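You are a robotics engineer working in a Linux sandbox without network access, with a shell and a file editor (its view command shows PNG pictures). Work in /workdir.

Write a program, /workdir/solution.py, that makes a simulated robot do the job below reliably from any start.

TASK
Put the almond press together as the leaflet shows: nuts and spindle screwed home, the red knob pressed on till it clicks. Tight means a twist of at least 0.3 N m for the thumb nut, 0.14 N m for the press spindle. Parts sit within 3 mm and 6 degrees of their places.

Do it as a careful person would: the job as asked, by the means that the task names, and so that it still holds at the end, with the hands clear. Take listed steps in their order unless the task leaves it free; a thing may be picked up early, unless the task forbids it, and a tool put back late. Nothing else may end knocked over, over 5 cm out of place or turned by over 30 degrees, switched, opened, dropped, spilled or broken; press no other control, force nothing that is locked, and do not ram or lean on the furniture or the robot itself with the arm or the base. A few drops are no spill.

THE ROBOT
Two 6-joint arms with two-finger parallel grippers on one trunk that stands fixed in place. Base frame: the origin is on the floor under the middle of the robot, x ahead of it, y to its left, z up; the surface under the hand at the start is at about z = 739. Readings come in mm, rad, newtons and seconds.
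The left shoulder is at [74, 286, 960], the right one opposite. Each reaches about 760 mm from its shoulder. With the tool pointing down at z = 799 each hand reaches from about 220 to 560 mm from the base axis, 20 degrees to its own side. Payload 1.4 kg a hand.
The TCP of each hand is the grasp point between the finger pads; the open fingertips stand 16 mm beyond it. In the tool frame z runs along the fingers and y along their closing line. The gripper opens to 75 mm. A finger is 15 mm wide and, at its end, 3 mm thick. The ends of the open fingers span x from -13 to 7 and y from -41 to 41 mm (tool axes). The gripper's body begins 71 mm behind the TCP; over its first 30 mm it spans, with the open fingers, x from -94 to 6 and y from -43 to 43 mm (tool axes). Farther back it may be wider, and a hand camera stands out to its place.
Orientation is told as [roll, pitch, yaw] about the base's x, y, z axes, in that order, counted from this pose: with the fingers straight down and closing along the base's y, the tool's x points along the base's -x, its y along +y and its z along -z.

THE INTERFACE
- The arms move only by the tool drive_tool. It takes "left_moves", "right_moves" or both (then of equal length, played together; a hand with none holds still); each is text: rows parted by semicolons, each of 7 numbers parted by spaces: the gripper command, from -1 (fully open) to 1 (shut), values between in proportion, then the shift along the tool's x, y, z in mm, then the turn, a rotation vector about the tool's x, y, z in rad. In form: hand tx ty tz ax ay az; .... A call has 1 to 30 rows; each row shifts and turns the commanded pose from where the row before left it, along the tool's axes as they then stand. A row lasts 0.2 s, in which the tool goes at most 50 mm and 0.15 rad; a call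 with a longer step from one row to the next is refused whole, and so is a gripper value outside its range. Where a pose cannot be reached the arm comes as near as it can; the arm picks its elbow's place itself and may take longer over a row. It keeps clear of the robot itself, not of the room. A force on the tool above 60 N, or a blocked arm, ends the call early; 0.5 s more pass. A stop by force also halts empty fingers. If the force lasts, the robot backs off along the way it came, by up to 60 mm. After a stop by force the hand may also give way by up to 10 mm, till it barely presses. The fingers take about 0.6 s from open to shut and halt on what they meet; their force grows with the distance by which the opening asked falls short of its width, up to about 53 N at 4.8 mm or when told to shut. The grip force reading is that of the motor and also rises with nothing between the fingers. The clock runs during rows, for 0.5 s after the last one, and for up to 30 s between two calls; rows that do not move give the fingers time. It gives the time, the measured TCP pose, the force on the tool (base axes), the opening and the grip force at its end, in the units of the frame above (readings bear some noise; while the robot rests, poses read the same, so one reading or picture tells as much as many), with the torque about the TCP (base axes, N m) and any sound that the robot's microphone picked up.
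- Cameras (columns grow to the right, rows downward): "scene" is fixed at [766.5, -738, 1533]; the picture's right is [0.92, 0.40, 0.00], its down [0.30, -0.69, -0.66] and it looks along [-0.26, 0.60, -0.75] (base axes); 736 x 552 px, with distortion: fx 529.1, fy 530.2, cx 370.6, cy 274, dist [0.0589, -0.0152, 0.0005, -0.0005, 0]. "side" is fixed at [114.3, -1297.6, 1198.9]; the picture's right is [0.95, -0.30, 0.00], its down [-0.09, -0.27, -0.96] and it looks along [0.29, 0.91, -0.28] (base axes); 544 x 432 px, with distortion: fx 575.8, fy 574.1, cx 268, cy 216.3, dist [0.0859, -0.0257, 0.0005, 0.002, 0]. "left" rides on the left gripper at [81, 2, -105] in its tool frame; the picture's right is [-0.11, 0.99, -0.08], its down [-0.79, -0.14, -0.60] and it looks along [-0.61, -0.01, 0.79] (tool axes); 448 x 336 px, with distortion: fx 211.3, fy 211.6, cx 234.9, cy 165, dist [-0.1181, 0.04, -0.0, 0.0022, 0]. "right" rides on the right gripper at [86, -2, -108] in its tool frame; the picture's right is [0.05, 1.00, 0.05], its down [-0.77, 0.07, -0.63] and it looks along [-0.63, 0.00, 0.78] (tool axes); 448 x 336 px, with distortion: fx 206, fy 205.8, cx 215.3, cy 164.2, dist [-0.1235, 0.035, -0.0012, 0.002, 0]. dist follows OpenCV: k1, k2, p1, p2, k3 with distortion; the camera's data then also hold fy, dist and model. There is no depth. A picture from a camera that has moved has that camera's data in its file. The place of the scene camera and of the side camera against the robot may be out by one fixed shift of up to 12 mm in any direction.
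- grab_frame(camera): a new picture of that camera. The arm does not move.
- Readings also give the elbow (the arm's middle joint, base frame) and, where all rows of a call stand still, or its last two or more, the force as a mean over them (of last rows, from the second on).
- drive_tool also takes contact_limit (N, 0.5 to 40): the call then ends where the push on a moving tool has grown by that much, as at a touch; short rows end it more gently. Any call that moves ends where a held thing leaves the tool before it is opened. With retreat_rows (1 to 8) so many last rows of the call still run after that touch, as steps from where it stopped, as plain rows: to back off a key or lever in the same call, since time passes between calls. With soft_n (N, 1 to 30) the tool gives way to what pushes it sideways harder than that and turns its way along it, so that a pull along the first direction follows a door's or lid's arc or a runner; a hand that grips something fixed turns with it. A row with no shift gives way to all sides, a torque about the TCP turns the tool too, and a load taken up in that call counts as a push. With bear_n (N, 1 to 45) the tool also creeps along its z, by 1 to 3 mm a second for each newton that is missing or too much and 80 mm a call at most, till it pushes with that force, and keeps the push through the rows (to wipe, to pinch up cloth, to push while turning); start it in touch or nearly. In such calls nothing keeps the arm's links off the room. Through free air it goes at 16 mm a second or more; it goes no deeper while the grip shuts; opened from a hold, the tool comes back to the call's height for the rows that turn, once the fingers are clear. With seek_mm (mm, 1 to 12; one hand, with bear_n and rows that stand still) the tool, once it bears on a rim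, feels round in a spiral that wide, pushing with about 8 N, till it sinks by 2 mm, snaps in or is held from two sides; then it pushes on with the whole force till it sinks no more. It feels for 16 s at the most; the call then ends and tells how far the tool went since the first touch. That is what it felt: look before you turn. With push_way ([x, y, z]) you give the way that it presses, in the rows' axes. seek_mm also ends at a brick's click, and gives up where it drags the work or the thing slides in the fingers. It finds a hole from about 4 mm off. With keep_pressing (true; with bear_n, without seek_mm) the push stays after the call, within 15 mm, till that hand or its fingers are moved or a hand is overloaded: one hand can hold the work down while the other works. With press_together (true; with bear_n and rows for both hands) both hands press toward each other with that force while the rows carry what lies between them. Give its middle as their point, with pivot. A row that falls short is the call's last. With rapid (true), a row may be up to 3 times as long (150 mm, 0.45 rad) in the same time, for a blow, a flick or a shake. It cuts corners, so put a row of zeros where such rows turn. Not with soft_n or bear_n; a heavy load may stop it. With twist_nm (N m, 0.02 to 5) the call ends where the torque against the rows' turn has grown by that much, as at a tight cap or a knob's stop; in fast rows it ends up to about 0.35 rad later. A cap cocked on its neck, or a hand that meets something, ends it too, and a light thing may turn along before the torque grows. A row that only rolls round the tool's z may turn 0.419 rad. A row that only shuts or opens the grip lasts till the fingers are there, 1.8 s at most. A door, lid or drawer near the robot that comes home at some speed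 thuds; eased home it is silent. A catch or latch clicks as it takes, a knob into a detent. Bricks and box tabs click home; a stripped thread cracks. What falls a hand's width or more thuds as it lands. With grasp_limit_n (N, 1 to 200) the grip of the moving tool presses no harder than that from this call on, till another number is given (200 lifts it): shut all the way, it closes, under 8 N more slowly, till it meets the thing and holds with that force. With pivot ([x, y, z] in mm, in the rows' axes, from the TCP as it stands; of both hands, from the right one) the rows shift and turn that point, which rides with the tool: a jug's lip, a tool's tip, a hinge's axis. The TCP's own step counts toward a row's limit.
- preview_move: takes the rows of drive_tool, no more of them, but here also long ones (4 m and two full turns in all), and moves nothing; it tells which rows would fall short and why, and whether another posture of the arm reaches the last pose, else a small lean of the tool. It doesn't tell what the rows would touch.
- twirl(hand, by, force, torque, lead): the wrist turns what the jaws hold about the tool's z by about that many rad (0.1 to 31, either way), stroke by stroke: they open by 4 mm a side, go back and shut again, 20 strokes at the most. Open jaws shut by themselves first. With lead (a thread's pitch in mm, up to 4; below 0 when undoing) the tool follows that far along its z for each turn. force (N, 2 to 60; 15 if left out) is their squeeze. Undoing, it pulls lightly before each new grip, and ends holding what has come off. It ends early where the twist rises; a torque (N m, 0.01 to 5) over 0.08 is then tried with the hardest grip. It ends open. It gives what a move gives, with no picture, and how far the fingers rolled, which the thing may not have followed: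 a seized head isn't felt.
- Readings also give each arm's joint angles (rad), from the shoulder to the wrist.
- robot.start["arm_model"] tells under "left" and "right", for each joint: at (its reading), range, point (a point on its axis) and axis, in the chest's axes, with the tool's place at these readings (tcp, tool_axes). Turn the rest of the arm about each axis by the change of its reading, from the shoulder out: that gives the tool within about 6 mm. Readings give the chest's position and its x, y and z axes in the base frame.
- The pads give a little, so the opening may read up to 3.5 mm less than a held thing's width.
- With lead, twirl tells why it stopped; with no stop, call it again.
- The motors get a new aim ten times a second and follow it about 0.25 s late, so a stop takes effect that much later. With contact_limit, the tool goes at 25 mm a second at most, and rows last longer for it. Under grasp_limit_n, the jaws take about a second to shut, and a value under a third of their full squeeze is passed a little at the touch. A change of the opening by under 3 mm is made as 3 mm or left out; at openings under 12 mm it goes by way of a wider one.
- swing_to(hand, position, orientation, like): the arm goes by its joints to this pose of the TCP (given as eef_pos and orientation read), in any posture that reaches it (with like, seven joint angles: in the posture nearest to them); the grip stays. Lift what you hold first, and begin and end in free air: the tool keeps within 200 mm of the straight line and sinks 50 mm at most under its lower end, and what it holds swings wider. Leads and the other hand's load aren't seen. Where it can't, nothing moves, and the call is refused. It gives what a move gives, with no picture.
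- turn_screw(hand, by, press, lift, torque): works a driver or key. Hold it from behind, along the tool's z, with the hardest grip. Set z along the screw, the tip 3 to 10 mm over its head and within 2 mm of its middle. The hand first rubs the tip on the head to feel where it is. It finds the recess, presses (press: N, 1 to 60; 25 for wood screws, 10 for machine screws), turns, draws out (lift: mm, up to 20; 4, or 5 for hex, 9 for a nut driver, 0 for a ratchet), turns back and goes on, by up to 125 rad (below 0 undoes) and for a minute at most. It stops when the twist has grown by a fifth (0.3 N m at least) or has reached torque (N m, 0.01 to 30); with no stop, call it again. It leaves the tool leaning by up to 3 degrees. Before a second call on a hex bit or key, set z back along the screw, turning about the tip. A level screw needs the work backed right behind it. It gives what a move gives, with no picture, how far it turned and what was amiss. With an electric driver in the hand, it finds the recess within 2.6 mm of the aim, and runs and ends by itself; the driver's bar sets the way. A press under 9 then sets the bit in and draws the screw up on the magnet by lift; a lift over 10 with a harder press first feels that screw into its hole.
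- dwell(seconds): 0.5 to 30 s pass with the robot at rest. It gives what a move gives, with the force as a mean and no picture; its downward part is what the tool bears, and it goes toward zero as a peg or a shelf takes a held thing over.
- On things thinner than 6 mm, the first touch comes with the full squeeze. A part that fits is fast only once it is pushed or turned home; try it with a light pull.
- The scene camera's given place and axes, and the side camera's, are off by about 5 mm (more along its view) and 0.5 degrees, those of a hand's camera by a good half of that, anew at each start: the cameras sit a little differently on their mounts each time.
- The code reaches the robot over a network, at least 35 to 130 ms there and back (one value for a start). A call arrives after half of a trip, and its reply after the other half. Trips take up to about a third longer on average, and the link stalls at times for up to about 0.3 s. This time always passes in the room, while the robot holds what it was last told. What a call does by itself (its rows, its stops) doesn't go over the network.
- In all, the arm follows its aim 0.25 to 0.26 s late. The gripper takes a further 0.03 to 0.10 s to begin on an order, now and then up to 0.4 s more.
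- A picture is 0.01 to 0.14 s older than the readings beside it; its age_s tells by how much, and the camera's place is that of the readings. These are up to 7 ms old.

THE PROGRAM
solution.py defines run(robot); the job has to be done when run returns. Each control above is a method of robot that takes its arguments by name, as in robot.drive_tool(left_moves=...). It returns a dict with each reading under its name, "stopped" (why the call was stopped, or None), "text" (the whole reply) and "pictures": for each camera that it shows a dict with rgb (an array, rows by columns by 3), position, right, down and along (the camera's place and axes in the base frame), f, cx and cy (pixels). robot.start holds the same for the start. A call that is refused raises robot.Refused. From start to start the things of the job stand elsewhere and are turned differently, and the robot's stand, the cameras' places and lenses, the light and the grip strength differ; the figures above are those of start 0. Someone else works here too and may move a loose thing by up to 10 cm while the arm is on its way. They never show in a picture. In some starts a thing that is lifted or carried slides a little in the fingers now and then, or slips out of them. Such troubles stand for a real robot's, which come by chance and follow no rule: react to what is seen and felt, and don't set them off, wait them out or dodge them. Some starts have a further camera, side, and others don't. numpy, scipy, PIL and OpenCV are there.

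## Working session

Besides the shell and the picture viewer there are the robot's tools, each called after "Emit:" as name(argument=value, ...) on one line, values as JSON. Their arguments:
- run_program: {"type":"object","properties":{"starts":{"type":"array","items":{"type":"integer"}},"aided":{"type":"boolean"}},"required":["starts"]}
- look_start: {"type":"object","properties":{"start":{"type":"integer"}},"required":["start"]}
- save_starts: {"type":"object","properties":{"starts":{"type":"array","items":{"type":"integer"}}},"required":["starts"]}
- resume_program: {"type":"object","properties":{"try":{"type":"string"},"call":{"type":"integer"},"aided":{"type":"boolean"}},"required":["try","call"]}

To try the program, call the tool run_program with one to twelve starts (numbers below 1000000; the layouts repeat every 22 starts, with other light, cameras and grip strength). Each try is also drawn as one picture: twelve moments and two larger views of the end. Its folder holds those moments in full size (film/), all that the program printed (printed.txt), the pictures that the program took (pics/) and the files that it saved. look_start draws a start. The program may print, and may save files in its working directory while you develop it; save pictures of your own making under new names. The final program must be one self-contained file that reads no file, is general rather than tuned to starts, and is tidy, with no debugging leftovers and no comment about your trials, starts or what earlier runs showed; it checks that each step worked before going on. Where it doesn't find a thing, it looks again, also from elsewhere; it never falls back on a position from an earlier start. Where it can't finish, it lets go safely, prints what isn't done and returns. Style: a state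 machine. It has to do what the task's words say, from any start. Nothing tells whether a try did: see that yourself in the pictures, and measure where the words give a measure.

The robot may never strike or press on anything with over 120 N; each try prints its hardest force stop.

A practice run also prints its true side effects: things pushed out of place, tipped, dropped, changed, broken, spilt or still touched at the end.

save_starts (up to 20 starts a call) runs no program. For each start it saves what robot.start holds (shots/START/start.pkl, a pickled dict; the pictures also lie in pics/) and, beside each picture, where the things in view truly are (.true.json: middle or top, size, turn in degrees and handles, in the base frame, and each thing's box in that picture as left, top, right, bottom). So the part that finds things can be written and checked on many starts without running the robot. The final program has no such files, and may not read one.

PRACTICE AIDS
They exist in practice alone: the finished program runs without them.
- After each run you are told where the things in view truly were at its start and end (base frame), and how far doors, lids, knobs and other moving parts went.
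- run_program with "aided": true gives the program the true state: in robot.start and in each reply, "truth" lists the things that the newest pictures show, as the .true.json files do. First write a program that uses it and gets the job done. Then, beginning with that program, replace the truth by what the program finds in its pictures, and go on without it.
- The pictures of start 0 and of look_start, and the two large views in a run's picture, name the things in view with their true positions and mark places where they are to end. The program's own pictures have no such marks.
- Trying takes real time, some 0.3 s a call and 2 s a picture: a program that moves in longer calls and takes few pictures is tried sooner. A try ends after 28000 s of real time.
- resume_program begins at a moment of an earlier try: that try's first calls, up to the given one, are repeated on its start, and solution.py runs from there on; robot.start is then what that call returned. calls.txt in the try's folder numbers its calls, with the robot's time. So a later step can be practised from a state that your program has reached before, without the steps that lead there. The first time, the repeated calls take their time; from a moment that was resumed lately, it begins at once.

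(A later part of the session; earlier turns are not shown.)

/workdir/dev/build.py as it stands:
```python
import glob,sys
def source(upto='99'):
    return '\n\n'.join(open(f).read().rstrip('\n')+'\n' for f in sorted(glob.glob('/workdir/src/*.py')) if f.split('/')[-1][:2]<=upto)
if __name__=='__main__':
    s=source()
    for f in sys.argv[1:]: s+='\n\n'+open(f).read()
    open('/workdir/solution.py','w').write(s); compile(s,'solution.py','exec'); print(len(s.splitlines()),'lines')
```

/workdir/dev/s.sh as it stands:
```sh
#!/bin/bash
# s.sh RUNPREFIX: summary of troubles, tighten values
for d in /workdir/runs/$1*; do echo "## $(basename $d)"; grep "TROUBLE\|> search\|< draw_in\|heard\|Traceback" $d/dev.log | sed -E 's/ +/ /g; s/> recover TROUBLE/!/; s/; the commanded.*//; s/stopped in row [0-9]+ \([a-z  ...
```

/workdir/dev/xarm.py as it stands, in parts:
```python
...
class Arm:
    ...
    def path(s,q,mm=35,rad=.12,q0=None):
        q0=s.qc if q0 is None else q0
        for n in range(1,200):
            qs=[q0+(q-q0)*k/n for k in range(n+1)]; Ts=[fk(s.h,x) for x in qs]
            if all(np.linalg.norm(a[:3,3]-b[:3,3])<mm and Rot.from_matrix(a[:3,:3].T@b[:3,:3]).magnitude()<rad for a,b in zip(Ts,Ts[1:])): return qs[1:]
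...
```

Emit:
run_program(starts=[124,128,132,140], aided=true)

```text
start 124: the program ran to its end; ended at 2269 s after 1118 calls; force stops 0; side effects: none; picture: runs/037_start124/film.png
truly, at the start (base frame, mm): press base middle [534.0, 154.0, 848.0], turned -102.0 degrees; catch cup middle [344.0, 265.0, 764.0], turned -4.0 degrees; cup strainer middle [406.0, 390.0, 758.0], turned -103.0 degrees; drip pan middle [512.0, 359.0, 757.0], turned -89.0 degrees; sieve plate middle [490.0, -233.0, 756.0], turned 52.0 degrees; pulp basket middle [434.0, 591.0, 775.0], turned 82.0 degrees; press ram middle [629.0, 406.0, 779.0], turned 148.0 degrees; thrust cap middle [402.0, -8.0, 752.0], turned -139.0 degrees; press yoke middle [511.0, -77.0, 756.0], turned 95.0 degrees; spacer tube middle [622.0, -52.0, 802.0], turned -106.0 degrees; spacer tube middle [607.0, -115.0, 802.0], turned 110.0 degrees; press spindle middle [679.0, 37.0, 757.0], turned 71.0 degrees; press knob middle [480.0, 452.0, 753.0], turned 101.0 degrees; thumb nut middle [514.0, -340.0, 754.0], turned 142.0 degrees; thumb nut middle [318.0, -318.0, 754.0], turned -13.0 degrees
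truly, at the end (base frame, mm): press base middle [379.0, 383.0, 848.0], turned -111.0 degrees; catch cup middle [322.0, 406.0, 786.0], turned -5.0 degrees; cup strainer middle [322.0, 406.0, 802.0], turned -134.0 degrees; drip pan middle [392.0, 378.0, 831.0], turned -112.0 degrees; sieve plate middle [410.0, 370.0, 834.0], turned 110.0 degrees; pulp basket middle [410.0, 370.0, 858.0], turned 71.0 degrees; press ram middle [409.0, 370.0, 862.0], turned 157.0 degrees; thrust cap middle [410.0, 369.0, 894.0], turned -91.0 degrees; press yoke middle [412.0, 370.0, 934.0], turned -112.0 degrees; spacer tube middle [384.0, 298.0, 871.0], turned -72.0 degrees; spacer tube middle [440.0, 442.0, 871.0], turned 162.0 degrees; press spindle middle [412.0, 370.0, 945.0], turned 6.0 degrees; press knob middle [412.0, 370.0, 983.0], turned 90.0 degrees; thumb nut middle [440.0, 442.0, 946.0], turned 111.0 degrees; thumb nut middle [383.0, 298.0, 946.0], turned -106.0 degrees

start 128: the program ran to its end; ended at 1860 s after 924 calls; force stops 0; side effects: none; picture: runs/037_start128/film.png
truly, at the start (base frame, mm): press base middle [392.0, -71.0, 831.0], turned -172.0 degrees; catch cup middle [240.0, 127.0, 751.0], turned 77.0 degrees; cup strainer middle [234.0, -32.0, 745.0], turned 32.0 degrees; drip pan middle [572.0, 56.0, 744.0], turned -169.0 degrees; sieve plate middle [314.0, 350.0, 743.0], turned -144.0 degrees; pulp basket middle [345.0, -304.0, 761.0], turned 71.0 degrees; press ram middle [489.0, 182.0, 765.0], turned 21.0 degrees; thrust cap middle [527.0, -553.0, 740.0], turned 36.0 degrees; press yoke middle [414.0, -475.0, 743.0], turned 95.0 degrees; spacer tube middle [637.0, -383.0, 787.0], turned -27.0 degrees; spacer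 tube middle [631.0, -444.0, 787.0], turned 8.0 degrees; press spindle middle [354.0, -522.0, 744.0], turned -159.0 degrees; press knob middle [507.0, -321.0, 741.0], turned 103.0 degrees; thumb nut middle [477.0, -200.0, 741.0], turned 69.0 degrees; thumb nut middle [432.0, -604.0, 741.0], turned -147.0 degrees; spindle holder middle [631.0, -444.0, 747.0], turned -96.0 degrees
truly, at the end (base frame, mm): press base middle [319.0, -51.0, 831.0], turned -167.0 degrees; catch cup middle [307.0, 7.0, 772.0], turned 150.0 degrees; cup strainer middle [307.0, 6.0, 787.0], turned -53.0 degrees; drip pan middle [322.0, -63.0, 815.0], turned -167.0 degrees; sieve plate middle [326.0, -83.0, 817.0], turned 109.0 degrees; pulp basket middle [325.0, -82.0, 840.0], turned 119.0 degrees; press ram middle [326.0, -82.0, 844.0], turned -25.0 degrees; thrust cap middle [326.0, -81.0, 874.0], turned 89.0 degrees; press yoke middle [327.0, -83.0, 912.0], turned -167.0 degrees; spacer tube middle [256.0, -99.0, 853.0], turned 21.0 degrees; spacer tube middle [398.0, -65.0, 853.0], turned 50.0 degrees; press spindle middle [327.0, -83.0, 922.0], turned 135.0 degrees; press knob middle [327.0, -83.0, 958.0], turned 147.0 degrees; thumb nut middle [398.0, -66.0, 923.0], turned -52.0 degrees; thumb nut middle [256.0, -99.0, 923.0], turned 151.0 degrees

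start 132: the program ran to its end; ended at 1868 s after 953 calls; force stops 0; side effects: none; picture: runs/037_start132/film.png
truly, at the start (base frame, mm): press base middle [476.0, -94.0, 839.0], turned -166.0 degrees; catch cup middle [309.0, -40.0, 757.0], turned 131.0 degrees; cup strainer middle [254.0, 220.0, 752.0], turned -147.0 degrees; drip pan middle [413.0, 134.0, 751.0], turned -70.0 degrees; sieve plate middle [290.0, 366.0, 749.0], turned 52.0 degrees; pulp basket middle [429.0, 373.0, 768.0], turned -8.0 degrees; press ram middle [589.0, 248.0, 772.0], turned -91.0 degrees; thrust cap middle [690.0, -434.0, 746.0], turned -46.0 degrees; press yoke middle [465.0, -355.0, 749.0], turned -73.0 degrees; spacer tube middle [585.0, -302.0, 794.0], turned -168.0 degrees; spacer tube middle [590.0, -365.0, 794.0], turned -8.0 degrees; press spindle middle [643.0, -158.0, 750.0], turned -49.0 degrees; press knob middle [372.0, -398.0, 747.0], turned 142.0 degrees; thumb nut middle [377.0, -314.0, 747.0], turned 87.0 degrees; thumb nut middle [576.0, -518.0, 747.0], turned 36.0 degrees; spindle holder middle [590.0, -365.0, 753.0], turned -85.0 degrees
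truly, at the end (base frame, mm): press base middle [357.0, -100.0, 839.0], turned -154.0 degrees; catch cup middle [330.0, -45.0, 779.0], turned -173.0 degrees; cup strainer middle [330.0, -46.0, 794.0], turned -151.0 degrees; drip pan middle [363.0, -114.0, 823.0], turned -153.0 degrees; pulp basket middle [372.0, -131.0, 849.0], turned -48.0 degrees; press ram middle [373.0, -130.0, 853.0], turned -134.0 degrees; thrust cap middle [374.0, -130.0, 883.0], turned -20.0 degrees; press yoke middle [372.0, -130.0, 922.0], turned 27.0 degrees; spacer tube middle [439.0, -97.0, 862.0], turned -136.0 degrees; spacer tube middle [306.0, -163.0, 862.0], turned 23.0 degrees; press spindle middle [372.0, -130.0, 933.0], turned 27.0 degrees; press knob middle [372.0, -130.0, 970.0], turned -171.0 degrees; thumb nut middle [305.0, -164.0, 934.0], turned -175.0 degrees; thumb nut middle [440.0, -97.0, 934.0], turned 157.0 degrees

start 140: the program ran to its end; ended at 2325 s after 1171 calls; force stops 0; side effects: none; picture: runs/037_start140/film.png
truly, at the start (base frame, mm): press base middle [620.0, 189.0, 833.0], turned 90.0 degrees; catch cup middle [477.0, 330.0, 751.0], turned 51.0 degrees; cup strainer middle [176.0, 527.0, 745.0], turned -36.0 degrees; drip pan middle [387.0, 190.0, 744.0], turned -51.0 degrees; sieve plate middle [372.0, -44.0, 742.0], turned -152.0 degrees; pulp basket middle [407.0, 592.0, 761.0], turned 108.0 degrees; press ram middle [428.0, 452.0, 765.0], turned -6.0 degrees; thrust cap middle [376.0, -174.0, 739.0], turned -179.0 degrees; press yoke middle [503.0, -145.0, 742.0], turned 124.0 degrees; spacer tube middle [579.0, 3.0, 788.0], turned 140.0 degrees; spacer tube middle [593.0, -58.0, 788.0], turned 139.0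 degrees; press spindle middle [477.0, 28.0, 743.0], turned -110.0 degrees; press knob middle [416.0, -246.0, 740.0], turned -3.0 degrees; thumb nut middle [411.0, 21.0, 741.0], turned -141.0 degrees; thumb nut middle [277.0, 531.0, 741.0], turned -37.0 degrees
truly, at the end (base frame, mm): press base middle [375.0, 167.0, 833.0], turned 73.0 degrees; catch cup middle [433.0, 149.0, 772.0], turned 23.0 degrees; cup strainer middle [433.0, 149.0, 788.0], turned -92.0 degrees; drip pan middle [361.0, 171.0, 816.0], turned 72.0 degrees; sieve plate middle [341.0, 178.0, 819.0], turned -149.0 degrees; pulp basket middle [341.0, 178.0, 843.0], turned 15.0 degrees; press ram middle [341.0, 178.0, 846.0], turned -56.0 degrees; thrust cap middle [342.0, 178.0, 877.0], turned -145.0 degrees; press yoke middle [343.0, 177.0, 917.0], turned -107.0 degrees; spacer tube middle [365.0, 249.0, 856.0], turned 171.0 degrees; spacer tube middle [321.0, 105.0, 856.0], turned 169.0 degrees; press spindle middle [343.0, 177.0, 927.0], turned 137.0 degrees; press knob middle [343.0, 177.0, 965.0], turned 50.0 degrees; thumb nut middle [320.0, 105.0, 928.0], turned 22.0 degrees; thumb nut middle [364.0, 249.0, 928.0], turned -3.0 degrees; almond press leaflet middle [621.0, 543.0, 873.0], turned -78.0 degrees
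```

```bash
cd /workdir && dev/s.sh 037 30; cat runs/037_start140/printed.txt | tail -5; ls runs/037_start140 | grep -v '^ov' | head
```

```text
## 037_start124
165 > search nut|859 ! the jaws shut to 24.5 mm, not to 14|864 > search spindle|881 ! the jaws shut to 25.7 mm, not to 14|886 > search spindle|1103 [drive_tool] heard: snap|
T 0.54 left -0.4; T 0.50 left 0.2; T 0.12 left -0.3; T 0.42 left -0.3; pecks: cup:1 strainer:1 pan:1 sieve:1 basket:1 ram:1 cap:1 tube:1 tube:1 yoke:1 nut:1 nut:1 spindle:1 knob:1
## 037_start128
84 ! no clear way for the right arm|910 [drive_tool] heard: snap|
T 0.53 left 1.2; T 0.57 left 0.2; T 0.32 left 0.0; pecks: cup:1 strainer:1 pan:1 sieve:1 basket:1 ram:6 cap:1 tube:1 tube:1 yoke:1 nut:1 nut:1 spindle:1 knob:1
## 037_start132
795 > search spindle|939 [drive_tool] heard: snap|
T 0.51 left 1.1; T 0.58 left 0.4; T 0.38 left -0.3; pecks: cup:1 strainer:1 pan:1 sieve:1 basket:2 ram:1 cap:1 tube:1 tube:1 yoke:1 nut:1 nut:1 spindle:1 knob:1
## 037_start140
93 ! the left arm stopped: the held thing left the tool|98 > search base|122 ! the left arm stopped: the held thing left the tool|128 > search base|359 > search knob|1156 [drive_tool] head pan, tilt: [0.52, 1.038] | heard: snap|
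T 0.55 left 1.5; T 0.52 left 1.4; T 0.42 left -0.2; pecks: cup:1 strainer:1 pan:3 pan:1 sieve:1 basket:1 ram:6 cap:1 tube:1 tube:1 yoke:1 nut:1 nut:1 spindle:1 knob:2
calls.txt
dev.log
film
film.png
log.pkl
pics
printed.txt
solution.py
```

View /workdir/runs/037_start132/film.png

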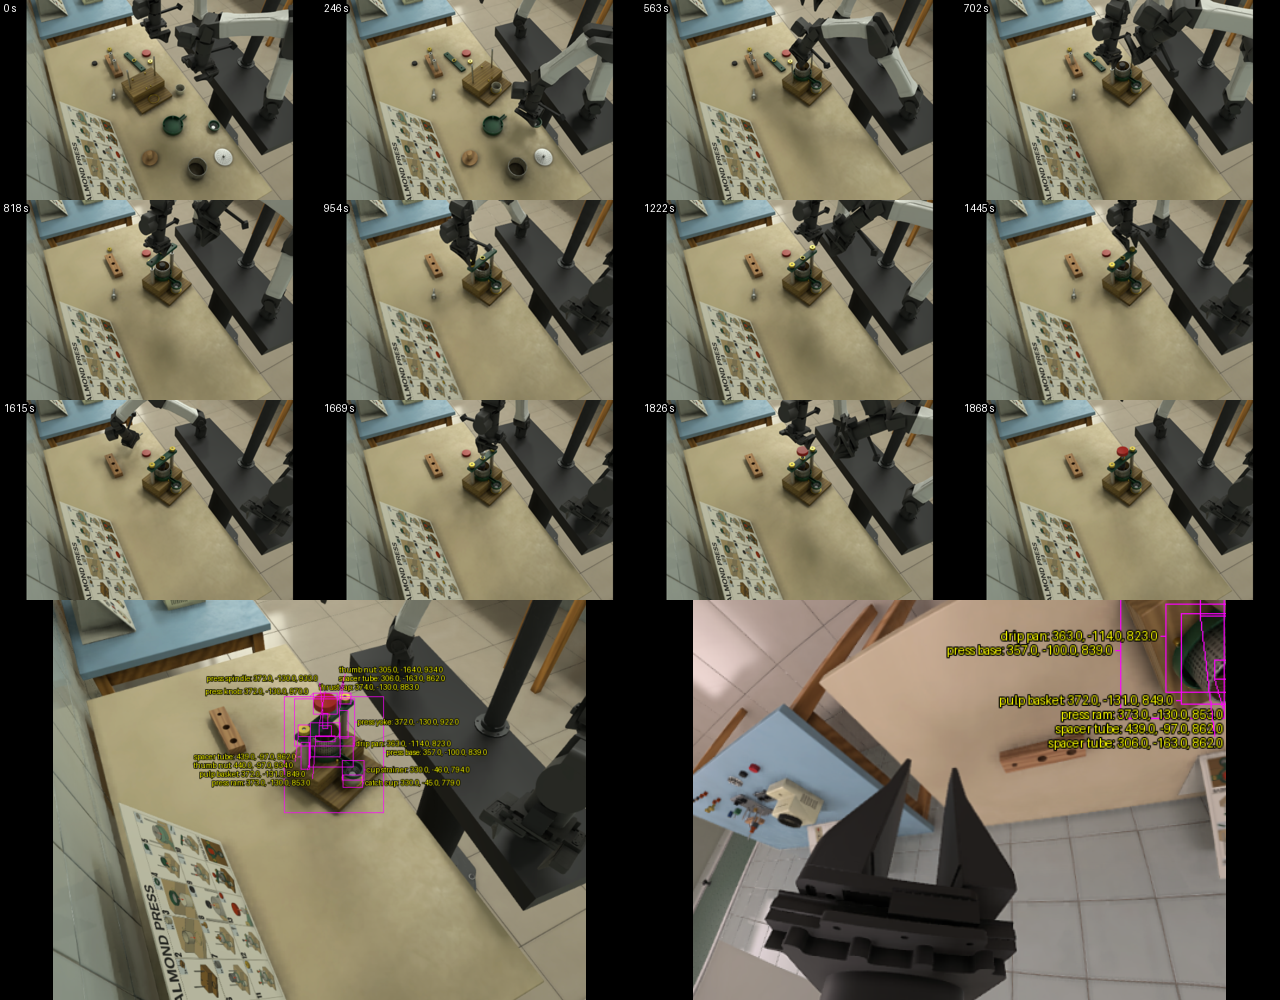

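```bash
cd /workdir && grep -n "== fit ram" runs/037_start128/dev.log runs/037_start140/dev.log; awk '/== fit ram/{f=1} /== check ram/{f=0} f' runs/037_start128/dev.log | grep -v "< track\|< move" | sed -E 's/ +/ /g' | cut -c1-230 | head -50
```

```text
runs/037_start128/dev.log:202: 269   526 == fit ram (ck 269) cpu 62
runs/037_start140/dev.log:646: 479   905 == fit ram (ck 479) cpu 73
 269 526 == fit ram (ck 269) cpu 62
 270 526 < still_there (True, 'base at [316. -50. 735.] lean 0.0 | relerr [-3.4 0.3 1.8] tilt 0 yaw -166.0/-166', 'size 0.977 level 734.7')
 272 532 < carry ram at [320. -88. 884.] lean 0.5 | relerr [ 1. -2. -0.6] tilt 1 yaw -26.0/-47 q [-1. 0.6 1.2 1. 0. 0. ]
 272 532 < look_at (False, 'dist 410')
 274 532 < measure base 0.77 cup 0.55 strainer 0.50 pan 0.95 sieve 0.73 basket 0.71 ram 0.87
 274 532 < watch off [-1.5 -5.3] h 69.9 F [-5.4 7.6 -2.6] M [0.19, 0.04, 0.1] ram at [320. -88. 885.] lean 0.5 | relerr [ 1.6 -1.2 -0.9] tilt 1 yaw -26.0/-47
 277 535 < measure base 0.78 cup 0.55 strainer 0.52 pan 0.91 sieve 0.45 basket 0.70 ram 0.88
 277 535 < watch off [-0.3 -1.2] h 60.2 F [ 6.7 -9. 2.5] M [0.17, 0.02, 0.06] ram at [321. -84. 875.] lean 0.1 | relerr [ 1. -1. -0.6] tilt 0 yaw -26.0/-46
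 278 538 < line_up off [-0. -0.8] h 59.3 F [-1.8 1.6 -1.5] M [-0.09, 0.04, 0.01]
 279 541 < dip off [-0.8 0.1] h 53.0 F [-3.8 4.4 2.5] M [0.09, 0.03, -0.06]
 283 544 < measure base 0.79 cup 0.55 strainer 0.50 pan 0.92 sieve 0.40 basket 0.61 ram 0.90
 283 544 < watch off [-1.2 -0.6] h 59.8 F [ 5.2 -9.4 2.1] M [0.15, -0.01, 0.06] ram at [320. -83. 874.] lean 0.2 | relerr [ 1.2 -0.3 -1. ] tilt 0 yaw -26.0/-47
 288 555 < line_up off [-0.2 -1. ] h 59.4 F [-1.1 -0.9 -0.4] M [0.13, 0.01, 0.01]
 289 558 < dip off [-0.8 0.2] h 52.9 F [-3.8 3.8 2. ] M [0.07, 0.01, 0.02]
 293 562 < measure base 0.77 cup 0.55 strainer 0.50 pan 0.88 sieve 0.47 basket 0.70 ram 0.87
 293 562 < watch off [-0.2 -1.3] h 59.5 F [ 6.4 -8.7 3. ] M [0.12, 0.02, 0.03] ram at [321. -84. 874.] lean 0.2 | relerr [ 1.2 -1.1 -1.3] tilt 0 yaw -26.0/-46
 298 573 < line_up off [ 1.8 -3.2] h 59.2 F [ 0.1 -0.5 -0.2] M [0.09, 0.05, 0.07]
 299 576 < dip off [ 1. -1.9] h 52.8 F [-4.9 6.6 1.7] M [0.03, 0.03, -0.02]
 303 579 < measure base 0.78 cup 0.55 strainer 0.54 pan 0.91 sieve 0.43 basket 0.66 ram 0.85
 303 579 < watch off [-0.3 0.6] h 60.2 F [ 6.5 -10.1 2.9] M [0.11, 0.05, 0.09] ram at [321. -82. 875.] lean 0.1 | relerr [ 1.1 -0.2 -0.5] tilt 0 yaw -25.0/-46
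 308 590 < line_up off [0.9 0.5] h 59.6 F [-0.3 0. -1. ] M [-0.02, 0.05, 0.07]
 309 593 < dip off [0. 1.7] h 52.0 F [-3. 3.7 0.7] M [0.08, 0.09, 0.04]
 313 597 < measure base 0.77 cup 0.58 strainer 0.50 pan 0.95 sieve 0.53 basket 0.56 ram 0.93
 313 597 < watch off [-1.9 0.8] h 60.9 F [ 7.6 -9.1 1.7] M [0.16, -0.03, -0.05] ram at [319. -82. 876.] lean 0.3 | relerr [ 1.4 -1.1 -0.8] tilt 0 yaw -26.0/-46
 318 608 < line_up off [-1.2 -0.9] h 60.6 F [-1.2 0.6 -2.4] M [-0.07, 0.11, 0.05]
 319 611 < dip off [-2. -0.] h 53.2 F [-6. 7.8 1. ] M [-0.03, 0.07, -0.03]
 324 616 < measure base 0.77 cup 0.58 strainer 0.50 pan 0.89 sieve 0.41 basket 0.61 ram 0.86
 324 616 < watch off [ 1.9 -1.5] h 61.1 F [-7.1 8.1 -3.1] M [0.11, 0.1, 0.07] ram at [323. -84. 876.] lean 0.0 | relerr [ 1.2 -1.2 -0.6] tilt 0 yaw -25.0/-46
 324 616 < line_up off [ 1.9 -1.5] h 61.1 F [-7.1 8.1 -3.1] M [0.11, 0.1, 0.07]
 325 620 < dip off [0.3 1.1] h 47.9 F [-4. 4.4 0.3] M [0.0, 0.0, 0.02]
 326 624 < lower off [0.8 0.4] h -1.7 F [ 2.2 -2.4 6.6] M [0.16, 0.21, -0.04]
 328 624 < measure base 0.79 cup 0.58 strainer 0.50 pan 0.76 sieve 0.65 basket 0.62 ram 0.65
 328 624 < watch off [3.6 1.2] h -1.2 F [ 2.2 -2.4 6.6] M [0.16, 0.21, -0.04] ram at [322. -82. 813.] lean 0.3 | relerr [ 2.7 1.3 -0.9] tilt 1 yaw -25.0/-46
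 329 627 < shove short [-0. 0.6] h 1.2
 329 627 < centre true/est pan [ 0.6 -0.2]/[ 0.2 -0.3] sieve [1.2 0.9]/[1.8 1.5] basket [ 1.7 -1.3]/[5.1 0.7] ram [ 1.7 -1.3]/[0.1 0.6]
```

```bash
cd /workdir && awk '/== draw_base/{f=1} /== choose/{f=0} f' runs/037_start140/dev.log | grep -v "< track\|< move\|head pan, tilt: \[0.52, 1.038\]$" | sed -E 's/ +/ /g' | cut -c1-200 | head -70
```

```text
 74 176 == draw_base spindle (ck 73) cpu 32
 77 191 < still_there (True, 'base at [612. 189. 731.] lean 0.0 | relerr [-8.2 0.2 -1.7] tilt 0 yaw 90.0/90', 'size 1.007 level 730.4')
 80 196 < grasp left miss [ 0.5 -0.3 0.9] open 33.9 tilt 35 q [-0.2 1. 1.2 0.4 -0.1 -0.2] F [-3. 2.4 3.4] M [-0.37, -0.06, -0.2]
 81 198 pull [-3. -0.3 -0.6] tcp [623.3 188.5 820.6] ahead of goal [ 2.6 -0.3 2.3 -0.2 -0.9 -0.1] F [14.8 -1.6 -0.3] M [0.02, 0.0, -0.17]
 82 200 pull [-4.6 -0.5 -0.9] tcp [612.3 187.7 819.3] ahead of goal [-6. -0.3 1. -0.2 1. 0.2] F [14.2 -1. -0.6] M [-0.05, -0.16, -0.06]
 83 200 < measure base 0.84 base at [599. 187. 731.] lean 0.0 | relerr [-9.8 -0.6 -1.7] tilt 0 yaw 90.0/90
 84 201 pull [-4.6 -0.5 -0.9] tcp [600.2 186.7 819.1] ahead of goal [-2.2 0.1 0.9 -0.2 0.4 0.1] F [14.8 -0.8 -0.6] M [-0.04, -0.01, -0.01]
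 85 201 < measure base 0.87 base at [588. 187. 730.] lean 0.0 | relerr [-9.1 -1.5 -1.8] tilt 0 yaw 90.0/90
 86 204 pull [-4.9 -0.5 -1. ] tcp [579.3 184.4 818.5] ahead of goal [-1. -0.1 0.2 -0.3 0. 0.6] F [13.5 0. 0. ] M [-0.06, -0.09, -0.06]
 87 204 < measure base 0.89 base at [568. 184. 730.] lean 0.0 | relerr [-9.7 -1.6 -1.8] tilt 0 yaw 90.0/90
 88 206 pull [-5.5 -0.6 -1.1] tcp [536.8 180.2 818.1] ahead of goal [-2.7 0.3 -0.2 -0.2 0.2 1. ] F [12.3 -0.4 -0.9] M [-0.12, -0.18, 0.0]
 89 206 < measure base 0.82 base at [529. 181. 730.] lean 0.0 | relerr [-9.1 -1.1 -1.9] tilt 0 yaw 89.0/89
 90 209 pull [-5.6 -0.7 -1.1] tcp [489.4 174.2 818. ] ahead of goal [-2.7 -0.6 -0.3 -0.3 0. 1. ] F [10.5 0.5 0.1] M [0.0, -0.17, 0.01]
 91 209 < measure base 0.84 base at [484. 176. 730.] lean 0.0 | relerr [-9.6 -1.3 -1.9] tilt 0 yaw 86.0/86
 92 212 [drive_tool] head pan, tilt: [0.52, 1.038] | stopped in row 7 (left hand): the held thing left the tool; the commanded pose is now the measured one
 93 213 == recover base (ck 93) cpu 37
 93 213 > recover TROUBLE the left arm stopped: stopped in row 7 (left hand): the held thing left the tool; the commanded pose is now the measured one
 98 219 == locate base (ck 98) cpu 37
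 98 219 > search base
 102 231 < look_at (True, 'dist 404')
 104 235 < look_at (True, 'dist 408')
 105 235 < weed missing ['base'] wrong []
 105 235 < weed missing [] wrong []
 105 235 < search base at [469. 208. 731.] lean 0.0 | relerr [-8.4 -1.8 -1.6] tilt 0 yaw 85.0/86
 105 235 == make_room base (ck 104) cpu 39
 105 235 < choose_site (array([350., 160.]), [])
 105 235 == draw_base base (ck 104) cpu 39
 108 250 < still_there (True, 'base at [469. 209. 731.] lean 0.0 | relerr [-7.6 -0.8 -1.4] tilt 0 yaw 85.0/86', 'size 1.008 level 730.7')
 111 256 < grasp left miss [ 0.7 0.5 -0.8] open 33.9 tilt 20 q [-0.2 0.6 1.7 0.5 -0. -0.1] F [-3. 2.1 5.4] M [0.2, 0.13, 0.09]
 112 257 pull [-2.8 -1.1 -0.6] tcp [484.1 206.8 821.3] ahead of goal [ 3.6 1.3 1.2 -0.2 -0.8 -0.1] F [11.2 0.7 -0.8] M [0.08, 0.14, -0.16]
 113 259 pull [-4.7 -1.9 -1. ] tcp [474.6 204.1 821. ] ahead of goal [-4.9 -0.8 0.9 -0.2 0.9 0.3] F [11.2 0.7 0.4] M [0.03, -0.18, -0.11]
 114 259 < measure base 0.83 base at [460. 205. 731.] lean 0.0 | relerr [-9.5 -2.2 -1.5] tilt 0 yaw 86.0/86
 115 261 pull [-4.7 -1.9 -1. ] tcp [463. 199.1 820.8] ahead of goal [-2.3 -1.1 0.8 -0.5 0.6 0.3] F [11.6 0.2 0.6] M [0.09, -0.04, -0.1]
 116 261 < measure base 0.83 base at [450. 201. 731.] lean 0.0 | relerr [-9.4 -2.3 -1.5] tilt 0 yaw 85.0/85
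 117 263 pull [-4.8 -2. -1. ] tcp [443.9 190.7 820.5] ahead of goal [-0.5 -0.8 0.5 -0.6 0.2 0.5] F [11.8 0.3 0.6] M [-0.03, -0.14, -0.07]
 118 263 < measure base 0.88 base at [431. 193. 731.] lean 0.0 | relerr [-9.5 -2.2 -1.5] tilt 0 yaw 84.0/85
 119 266 pull [-5.4 -2.2 -1.2] tcp [405.8 173.1 820.3] ahead of goal [-1. -2.6 0.2 -0.7 0.3 0.8] F [10.2 0.4 1. ] M [0.12, -0.23, 0.0]
 120 266 < measure base 0.85 base at [397. 177. 731.] lean 0.0 | relerr [-9.2 -2.4 -1.5] tilt 0 yaw 80.0/80
 121 269 [drive_tool] head pan, tilt: [0.52, 1.038] | stopped in row 10 (left hand): the held thing left the tool; the commanded pose is now the measured one
 122 270 == recover base (ck 122) cpu 43
 122 270 > recover TROUBLE the left arm stopped: stopped in row 10 (left hand): the held thing left the tool; the commanded pose is now the measured one
 128 278 == locate base (ck 128) cpu 43
 128 278 > search base
 132 290 < look_at (True, 'dist 413')
 134 295 < look_at (True, 'dist 408')
 135 295 < weed missing ['base'] wrong []
 135 295 < weed missing [] wrong []
 135 295 < search base at [368. 165. 731.] lean 0.0 | relerr [-8.2 -2. -1.4] tilt 0 yaw 73.0/74
 135 295 == make_room base (ck 134) cpu 45
 135 295 < choose_site (array([367.8, 165. ]), [])
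```

```bash
cd /workdir && cat > dev/lint.py <<'E'
import ast,sys,re,collections
sys.path.insert(0,'/workdir/dev')
from build import source
s=source(); tree=ast.parse(s)
words=collections.Counter()
for n in ast.walk(tree):
    if isinstance(n,ast.Name) and isinstance(n.ctx,ast.Load): words[n.id]+=1
    if isinstance(n,ast.Attribute) and isinstance(n.ctx,ast.Load): words[n.attr]+=1
for n in ast.walk(tree):
    if isinstance(n,(ast.FunctionDef,ast.ClassDef)) and not words[n.name] and not n.name.startswith('__') and n.name!='run': print('unused def',n.name)
    if isinstance(n,(ast.Import,ast.ImportFrom)):
        for a in n.names:
            if not any(isinstance(m,ast.Name) and m.id==(a.asname or a.name) for m in ast.walk(tree)): print('unused import',a.name)
    if isinstance(n,ast.Attribute) and isinstance(n.ctx,ast.Store) and not words[n.attr]: print('unused attr',n.attr)
for n in tree.body:
    if isinstance(n,ast.Assign):
        for m in ast.walk(n.targets[0]):
            if isinstance(m,ast.Name) and not words[m.id]: print('unused global',m.id)
for f in ast.walk(tree):
    if isinstance(f,ast.FunctionDef):
        loads={m.id for m in ast.walk(f) if isinstance(m,ast.Name) and isinstance(m.ctx,ast.Load)}
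        stores={m.id for m in ast.walk(f) if isinstance(m,ast.Name) and isinstance(m.ctx,ast.Store)}|{a.arg for a in f.args.args}
        for x in stores-loads-{'_','self'}: print('unused local',f.name,x)
L=[len(l) for l in s.splitlines()]
print(len(L),'lines; over 120:',sum(x>120 for x in L),'over 125:',sum(x>125 for x in L),'over 130:',sum(x>130 for x in L),'max',max(L))
E
python3 dev/lint.py; awk 'length>120 {print FILENAME":"FNR": "length}' src/*.py | awk -F: '{n[$1]++} END{for(k in n) print k,n[k]}' | sort
```

```text
unused def wrap
unused local edges eye
2646 lines; over 120: 31 over 125: 9 over 130: 1 max 134
src/15_shapes.py 2
src/20_picture.py 1
src/40_arm.py 2
src/50_world.py 1
src/60_finding.py 2
src/65_looking.py 1
src/70_gripping.py 9
src/75_handling.py 1
src/80_arranging.py 9
src/82_raking.py 2
src/90_job.py 1
```

```bash
cd /workdir && cat src/60_finding.py
```

```text
# ---------------------------------------------------------------- finding things

CELL = 5.0
CELLS = np.stack(np.meshgrid(np.arange(80, 950, CELL), np.arange(-950, 850, CELL), indexing="ij"), -1)
TABLE_WIDTH, TABLE_DEPTH = 1300.0, 700.0
TONE_WEIGHTS = np.float32([1, 3, 2])
CORE = (abs(CELLS - [480, -50]) < [200, 480]).all(-1)

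# For each kind, the boldest and largest first: the height and the half sides (or the radius) of the patch that it
# makes when seen from above, and the bearings to try it at.
ALL_ROUND = np.arange(24) * PI / 12
PATCHES = {
    "knob": (10, [27], [0]), "pan": (12, [46], ALL_ROUND), "yoke": (10, [94, 16], ALL_ROUND[:12]),
    "base": (30, [100, 100], ALL_ROUND), "leaflet": (0, [215, 70], np.radians(np.arange(-99, -80, 3))),
    "strainer": (18, [27], [0]), "holder": (20, [92, 28], ALL_ROUND[:12]), "tube": (0, [], [0]),
    "ram": (12, [33], [0]), "nut": (10, [14], [0]), "cap": (8, [16], [0]), "sieve": (3, [38], [0]),
    "basket": (30, [42], [0]), "cup": (20, [28], [0]), "spindle": (10, [40, 13], ALL_ROUND)}
BOLD = ("knob", "pan", "yoke", "base", "strainer", "nut")
CRISPNESS = {"leaflet": -1, "base": -0.05, "cap": 0.2, "knob": 0.1, "pan": 0.1, "sieve": 0.12, "basket": 0.06}
SPINDLE_LYING = shift(z=10.7) @ pose(ry(math.radians(81.7))) @ shift(z=-40)
HOLDER_SEATS = [(x, 0, 4.8) for x in (-62.7, 0, 62.7)]


class View:
    """A picture with the readings that belong to it, for searching the table."""

    def __init__(self, world, camera):
        self.world, self.reply, self.picture = world, world.reply, world.picture(camera)
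        self.settled = camera == "scene"
        self.fix()

    def fix(self):
        """Takes the camera's pose as now believed, and tells the picture's tones from the table's."""
        self.camera, self.robot = self.world.cameras[self.picture.camera].T, self.world.robot_bodies()
        tones = np.log(self.picture.rgb) @ OPPONENT.T
        self.busy = cv2.GaussianBlur(norm(self.picture.slopes(1.0)[..., ::3]), (0, 0), 1.5)
        pixels, shows = self.cells(0)
        core = shows & CORE
        u, v = (pixels[core] if core.sum() > 100 else pixels[shows]).astype(int).T
        plain = self.busy[v, u] <= np.median(self.busy[v, u])
        self.tones = tones - np.median(tones[v[plain], u[plain]], axis=0)

    def screens(self):
        return self.robot + [thing.body() for thing in self.world.known()]

    def cells(self, height):
        """Where the cells of a level plane show in the picture, and which do so apart from all that is known."""
        picture = self.picture
        points = np.dstack([CELLS, np.full(CELLS.shape[:2], self.world.level + height)])
        pixels = np.ascontiguousarray(picture.project(apply(inv(self.camera), points)), np.float32)
        grid = np.stack(np.meshgrid(*(np.arange(2, n + 3, 5) for n in picture.size)), -1)
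        ranges = cast(self.screens(), self.camera[:3, 3], picture.rays(grid) @ self.camera[:3, :3].T, -9.0)[0]
        u, v = (np.clip(pixels, 0, picture.size - 1) // 5).astype(int).transpose(2, 0, 1)
        return pixels, picture.within(pixels, 2) & (ranges > 1e5).reshape(grid.shape[:2])[v, u]

    def oddness(self):
        """For each pixel, how unlike the bare table it is (0 to 1)."""
        return np.minimum(np.maximum(self.busy / 0.25, norm(self.tones * TONE_WEIGHTS)), 1)

    def likeness(self, stuff):
        """For each pixel, how much it looks like some stuff (0 to 1)."""
        tone = np.float32(TONES[stuff])
        if norm(tone) < 0.55:
            return self.oddness()
        share = self.tones @ tone / (tone @ tone)
        astray = norm(self.tones - share[..., None] * tone) / (0.25 + 0.5 * norm(self.tones))
        return np.clip(1.3 * share, 0, 1) * np.exp(-astray ** 2)


def overhead(views, height, measure):
    """A measure of the views' pixels, as a mean over the cells of a level plane, and which cells were seen."""
    total, count = np.zeros((2, *CELLS.shape[:2]), np.float32)
    for view in views:
        pixels, shows = view.cells(height)
        total += shows * cv2.remap(measure(view), pixels, None, cv2.INTER_LINEAR)
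        count += shows
    return total / np.maximum(count, 1), count > 0


class Top:
    """The table's top, from the straight steps in tone that its near edge and its ends make."""

    def __init__(self, views):
        oddness, seen = overhead(views, 0, View.oddness)
        tones = (overhead(views, 0, lambda view: view.tones @ weights)[0] for weights in np.diag(TONE_WEIGHTS))
        blurred = [ndimage.gaussian_filter(cells, 1.5) for cells in (1.0 * seen, *tones)]
        slopes = np.array(np.gradient(blurred[1:] / (blurred[0] + 1e-3), axis=(1, 2))) * ndimage.binary_erosion(seen)
        places = np.arange(-1100, 1100, CELL)

        def rises(across, chosen, slope_across, slope_along):
            edges = np.clip((slope_across - 2 * slope_along) / 0.03, 0, 1)
            edge, odd, count = (np.histogram(across[chosen], places, weights=cells[chosen])[0]
                                for cells in (edges, oddness, 1.0 * seen))
            outer, inner = (np.mean([np.roll(odd / np.maximum(count, 1), -k) for k in steps], axis=0)
                            for steps in (range(1, 4), range(-9, -2)))
            return edge * (0.25 + np.maximum(outer - 1.5 * inner, 0))

        fits = []
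        for yaw in np.radians(np.arange(-30, 31)):
            u, v = np.moveaxis(CELLS @ rz(yaw)[:2, :2], -1, 0)
            slope_u, slope_v = norm(np.einsum("dcxy,de->exyc", slopes, rz(yaw)[:2, :2]))
            near_rises = rises(-u, abs(v - v[CORE].mean()) < 550, slope_u, slope_v) * (abs(places[1:] + 220) < 120)
            near = -places[near_rises.argmax()]
            left, right = (rises(s * v, abs(u - near - 250) < 230, slope_v, slope_u) for s in (1, -1))
            widths = places[1:, None] + places[1:]
            ends = (left[:, None] + right) * (abs(widths - TABLE_WIDTH) < 0.05 * TABLE_WIDTH)
            i, j = np.unravel_index(ends.argmax(), ends.shape)
            fits.append((near_rises.max() + ends.max(), yaw, near, places[i], -places[j]))
        _, self.yaw, self.near, self.left, self.right = max(fits)

    def walls(self):
        """What may stand beyond the table's ends and its back."""
        back, high = self.near + TABLE_DEPTH, (0, 2000)
        spans = (((0, back), (self.left, self.left + 200)), ((self.near, back), (self.right - 250, self.right - 50)),
                 ((back, back + 200), (self.right, self.left)))
        return [Body([box(TABLE, *span, high, False)], pose(rz(self.yaw))) for span in spans]

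    def inside(self, points):
        """How far points lie within the top's edges."""
        u, v = np.moveaxis(np.asarray(points)[..., :2] @ rz(self.yaw)[:2, :2], -1, 0)
        return np.min([u - self.near, self.near + TABLE_DEPTH - u, self.left - v, v - self.right], axis=0)


def likely_poses(world, views, kind):
    """Poses on the table at which a patch of this kind's colour and size stands out most."""
    height, halves, yaws = PATCHES[kind]
    like, seen = overhead(views, height, lambda view: view.likeness(SHAPES[kind][0].stuff))
    n = round(norm(halves) / CELL) + 6
    around = CELL * np.stack(np.mgrid[-n:n + 1, -n:n + 1], -1)
    resting = {"spindle": SPINDLE_LYING, "leaflet": shift(y=20 - halves[-1])}.get(kind, np.eye(4))
    on_top = world.top.inside(CELLS) > -25
    if kind == "leaflet":
        on_top, yaws = (world.top.inside(CELLS) > 100) & (world.top.inside(CELLS - [450, 0]) > 0), yaws + world.top.yaw
    for yaw in yaws:
        local = around @ rz(yaw)[:2, :2]
        beyond = norm(around) - halves if len(halves) == 1 else (abs(local) - halves).max(-1)
        inner, outer = np.float32(beyond <= 1), np.float32((beyond > 1) & (beyond < 27))
        if kind == "leaflet":
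            outer *= local[..., 1] < -20
        like_in, like_out, seen_in, seen_out = (cv2.filter2D(np.float32(cells), -1, kernel / kernel.sum())
                                                for cells in (like, seen) for kernel in (inner, outer))
        merit = on_top * (like_in / (seen_in + 0.3) - (like_out + 0.02) / (seen_out + 0.05))
        for _ in range(8 if len(yaws) == 1 else 3 if kind == "spindle" else 1):
            spot = CELLS[np.unravel_index(merit.argmax(), merit.shape)]
            yield merit.max(), pose(rz(yaw), [*spot, world.level]) @ resting
            merit[norm(CELLS - spot) < 35] = 0


class Guess:
    """A pose at which a thing might be, and how well the views bear it out."""

    def __init__(self, thing, T, views, patch=0.0, size=None):
        self.thing, self.T, self.views, self.patch, self.merit = thing, T, views, patch, 0.0
        self.size = size or thing.scale.value[0]

    def outlines(self):
        body = Body(self.thing.body(self.T).solids, self.T, self.size)
        near = [view for view in self.views if view.picture.within(
            view.picture.project(apply(inv(view.camera), body.middle)), -0.5 * body.extent)]
        outlines = {view: Outline(view.picture, view.camera, body, view.known) for view in near}
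        return {view: outline for view, outline in outlines.items() if outline.border.sum() >= 6}

    def best_views(self, count):
        outlines = self.outlines()
        return sorted(outlines, key=lambda view: -outlines[view].border.sum() * outlines[view].shown ** 2)[:count]

    def improve(self, views, across, turn, growth, rng):
        """Takes the pose and size nearby that fit some views best."""
        self.views, self.merit = views, 0.0
        outlines = list(self.outlines().values())
        if outlines:
            sigmas = np.array([across, across, 0, 0, 0, turn, growth])
            modes = np.diag(sigmas)[:, sigmas > 0]
            motions = [np.dstack([outline.motion(self.T[:3, 3]), outline.growth(self.T[:3, 3])]) @ modes for outline in outlines]
            drawn = best_draw(outlines, motions, rng)
            self.T, self.size = nudge(self.T, modes[:6] @ drawn), self.size * (1 + modes[6] @ drawn)
            weights = np.array([outline.shown ** 2 for outline in outlines])
            merits = [outline.merit(motion @ drawn) for outline, motion in zip(outlines, motions)]
            self.merit = weights @ merits / (weights.sum() + 0.2) + 0.3 * self.patch
        return self


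def find(world, thing, views, least):
    """Looks for a thing all over the table, and notes where it is if a guess has at `least` this merit."""
    rng, holder = world.rng, world.the("holder")
    turn, growth = (0.015, 0.04) if thing.kind == "leaflet" else (0.06 * (len(PATCHES[thing.kind][2]) > 1), 0)
    if thing.kind == "tube":
        likely, doubt = [(0.5, holder.point(*seat)) for seat in HOLDER_SEATS if holder.found], 2
    else:
        likely, doubt = list(likely_poses(world, views, thing.kind)), 16 if turn else 7
    likely = [(patch, T) for patch, T in likely if patch > 0.03 and not overlaps(world, thing, T, -8)]
    likely = [(patch, T) for patch, T in likely if patch > 0.3 * max(patch for patch, _ in likely)]
    if not turn and thing.kind != "tube":
        likely += [(patch, pose(p=16 * heading(k * PI / 2)) @ T) for patch, T in likely[:2] for k in range(4)]
    if thing.kind in ("yoke", "holder", "leaflet"):
        boldest = sorted(likely, key=lambda pair: -pair[0])[:2]
        likely += [(patch, T @ shift(along)) for patch, T in boldest for along in (-90, -60, -30, 30, 60, 90)]
    for view in views:
        view.known = view.screens()
    guesses, chosen = [], {}
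    for patch, T in likely:
        cell = tuple(thing.body(T).middle[:2] // 60)
        if cell not in chosen:
            chosen[cell] = Guess(thing, T, views).best_views(6)
        guesses.append((Guess(thing, T, views, patch).improve(chosen[cell][:2], doubt, 1.5 * turn, growth, rng), chosen[cell]))
    guesses = [pair for pair in guesses if not overlaps(world, thing, pair[0].T)]
    guesses = [guess.improve(shown, 2 + 100 * growth, turn / 3, growth / 2, rng)
               for guess, shown in sorted(guesses, key=lambda pair: -pair[0].merit)[:5]]
    best = max(guesses, key=lambda guess: guess.merit, default=None)
    if best and thing.kind == "leaflet":
        best = slide_along(world, best)
    if best and thing.kind == "pan":
        best = turn_spout(world, best)
    if best and best.merit >= least + CRISPNESS.get(thing.kind, 0):
        thing.put(world.table, best.T, flat(60, turn))
        thing.found, thing.scale.value = True, np.array([best.size])
    return thing.found


def slide_along(world, best):
    """Tries the leaflet all along its foot and at several sizes, since its pictures' frames look like its edges."""
    def worth(guess):
        body = Body(SHAPES["leaflet"], guess.T, guess.size)
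        return guess.merit - 0.15 * any(other.body().distance(body.skin()).min() < -8 for other in world.known())

    for step in (30, 22, 30, 14):
        guesses = [Guess(best.thing, best.T @ shift(k * step), best.views, best.patch, size)
                   for k in range(-6, 7) for size in (0.94, 1, 1.06)]
        best = max(best, *(guess.improve(guess.views, 8, 0.025, 0.015, world.rng) for guess in guesses), key=worth)
    return best


def turn_spout(world, best):
    """Tries the pan's spout all the way round, since some views hide it."""
    guesses = [Guess(best.thing, T, best.views, best.patch) for T in best.T @ spins(36)]
    return max((guess.improve(guess.views, 2, 0.05, 0, world.rng) for guess in guesses), key=lambda guess: guess.merit)


def overlaps(world, thing, T, room=-2.0):
    body = thing.body(T)
    points = body.middle[None] if thing.kind in ("tube", "leaflet") else np.vstack([body.middle, body.skin()])
    return any(other.distance(points).min() < room or norm(other.middle - body.middle) < 25
               for other in (other.body() for other in world.known()))


def calibrate(world, views):
    """Fits the known things to the views, which tells how the cameras and the arms truly stand.

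    Returns each thing's qualities of fit.
    """
    now, record = world.reply, collections.defaultdict(list)
    if any(view.settled for view in views if view.picture.camera != "scene"):
        world.belief.fade()  # the same pictures must not count twice
    for view in views:
        world.read(view.reply)
        arm = world.arms.get(view.picture.camera)
        if arm:
            world.fit(view.picture, [Finger(arm, s) for s in (-1, 1)])
        before = world.belief.save()
        qualities = world.anchor(view.picture, roam=0 if view.settled else np.inf)
        weights = [3 if thing.kind == "base" else 1 for thing in qualities]
        if np.dot(weights, [quality - 0.5 for quality in qualities.values()]) < 0.6:
            world.belief.restore(before)
        else:
            view.settled = True
            for thing, quality in qualities.items():
                record[thing].append(quality)
    for view in views:
        world.read(view.reply)
        view.fix()
    world.read(now)
    return record


def weed(world, views):
    """Forgets the loose things that the views do not bear out."""
    for thing, qualities in calibrate(world, views).items():
        if thing.parent is world.table and np.mean(qualities) < 0.36:
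            thing.found = False


def missing(world, kinds=tuple(PATCHES)):
    return [thing for kind in kinds for thing in world.all(kind) if not thing.found]


def make_out(world, views):
    """Finds the bold things in the fixed camera's views, sets the other views by them, and finds the rest."""
    def richness(view):
        shown = sum(Outline(view.picture, view.camera, thing.body(), view.robot).shown for thing in world.known())
        return shown + 100 * (view.picture.camera == "scene")

    for cameras, kinds, least in (("scene", BOLD, 0.42), ("scene left right", PATCHES, 0.36),
                                  ("scene left right", PATCHES, 0.26)):
        if missing(world, kinds):
            world.top = Top([view for view in views if view.picture.camera != "side"])
            world.walls = world.top.walls()
            for nut in world.all("nut"):
                nut.found &= world.the("yoke").found  # the yoke's boss looks like a nut
            for thing in missing(world, kinds):
                find(world, thing, [view for view in views if view.picture.camera in cameras], least)
            weed(world, sorted(views, key=richness, reverse=True))
            if cameras == "scene" and world.the("pan").parent is world.table:
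                world.the("pan").found = False  # one viewpoint does not tell how it is turned
```

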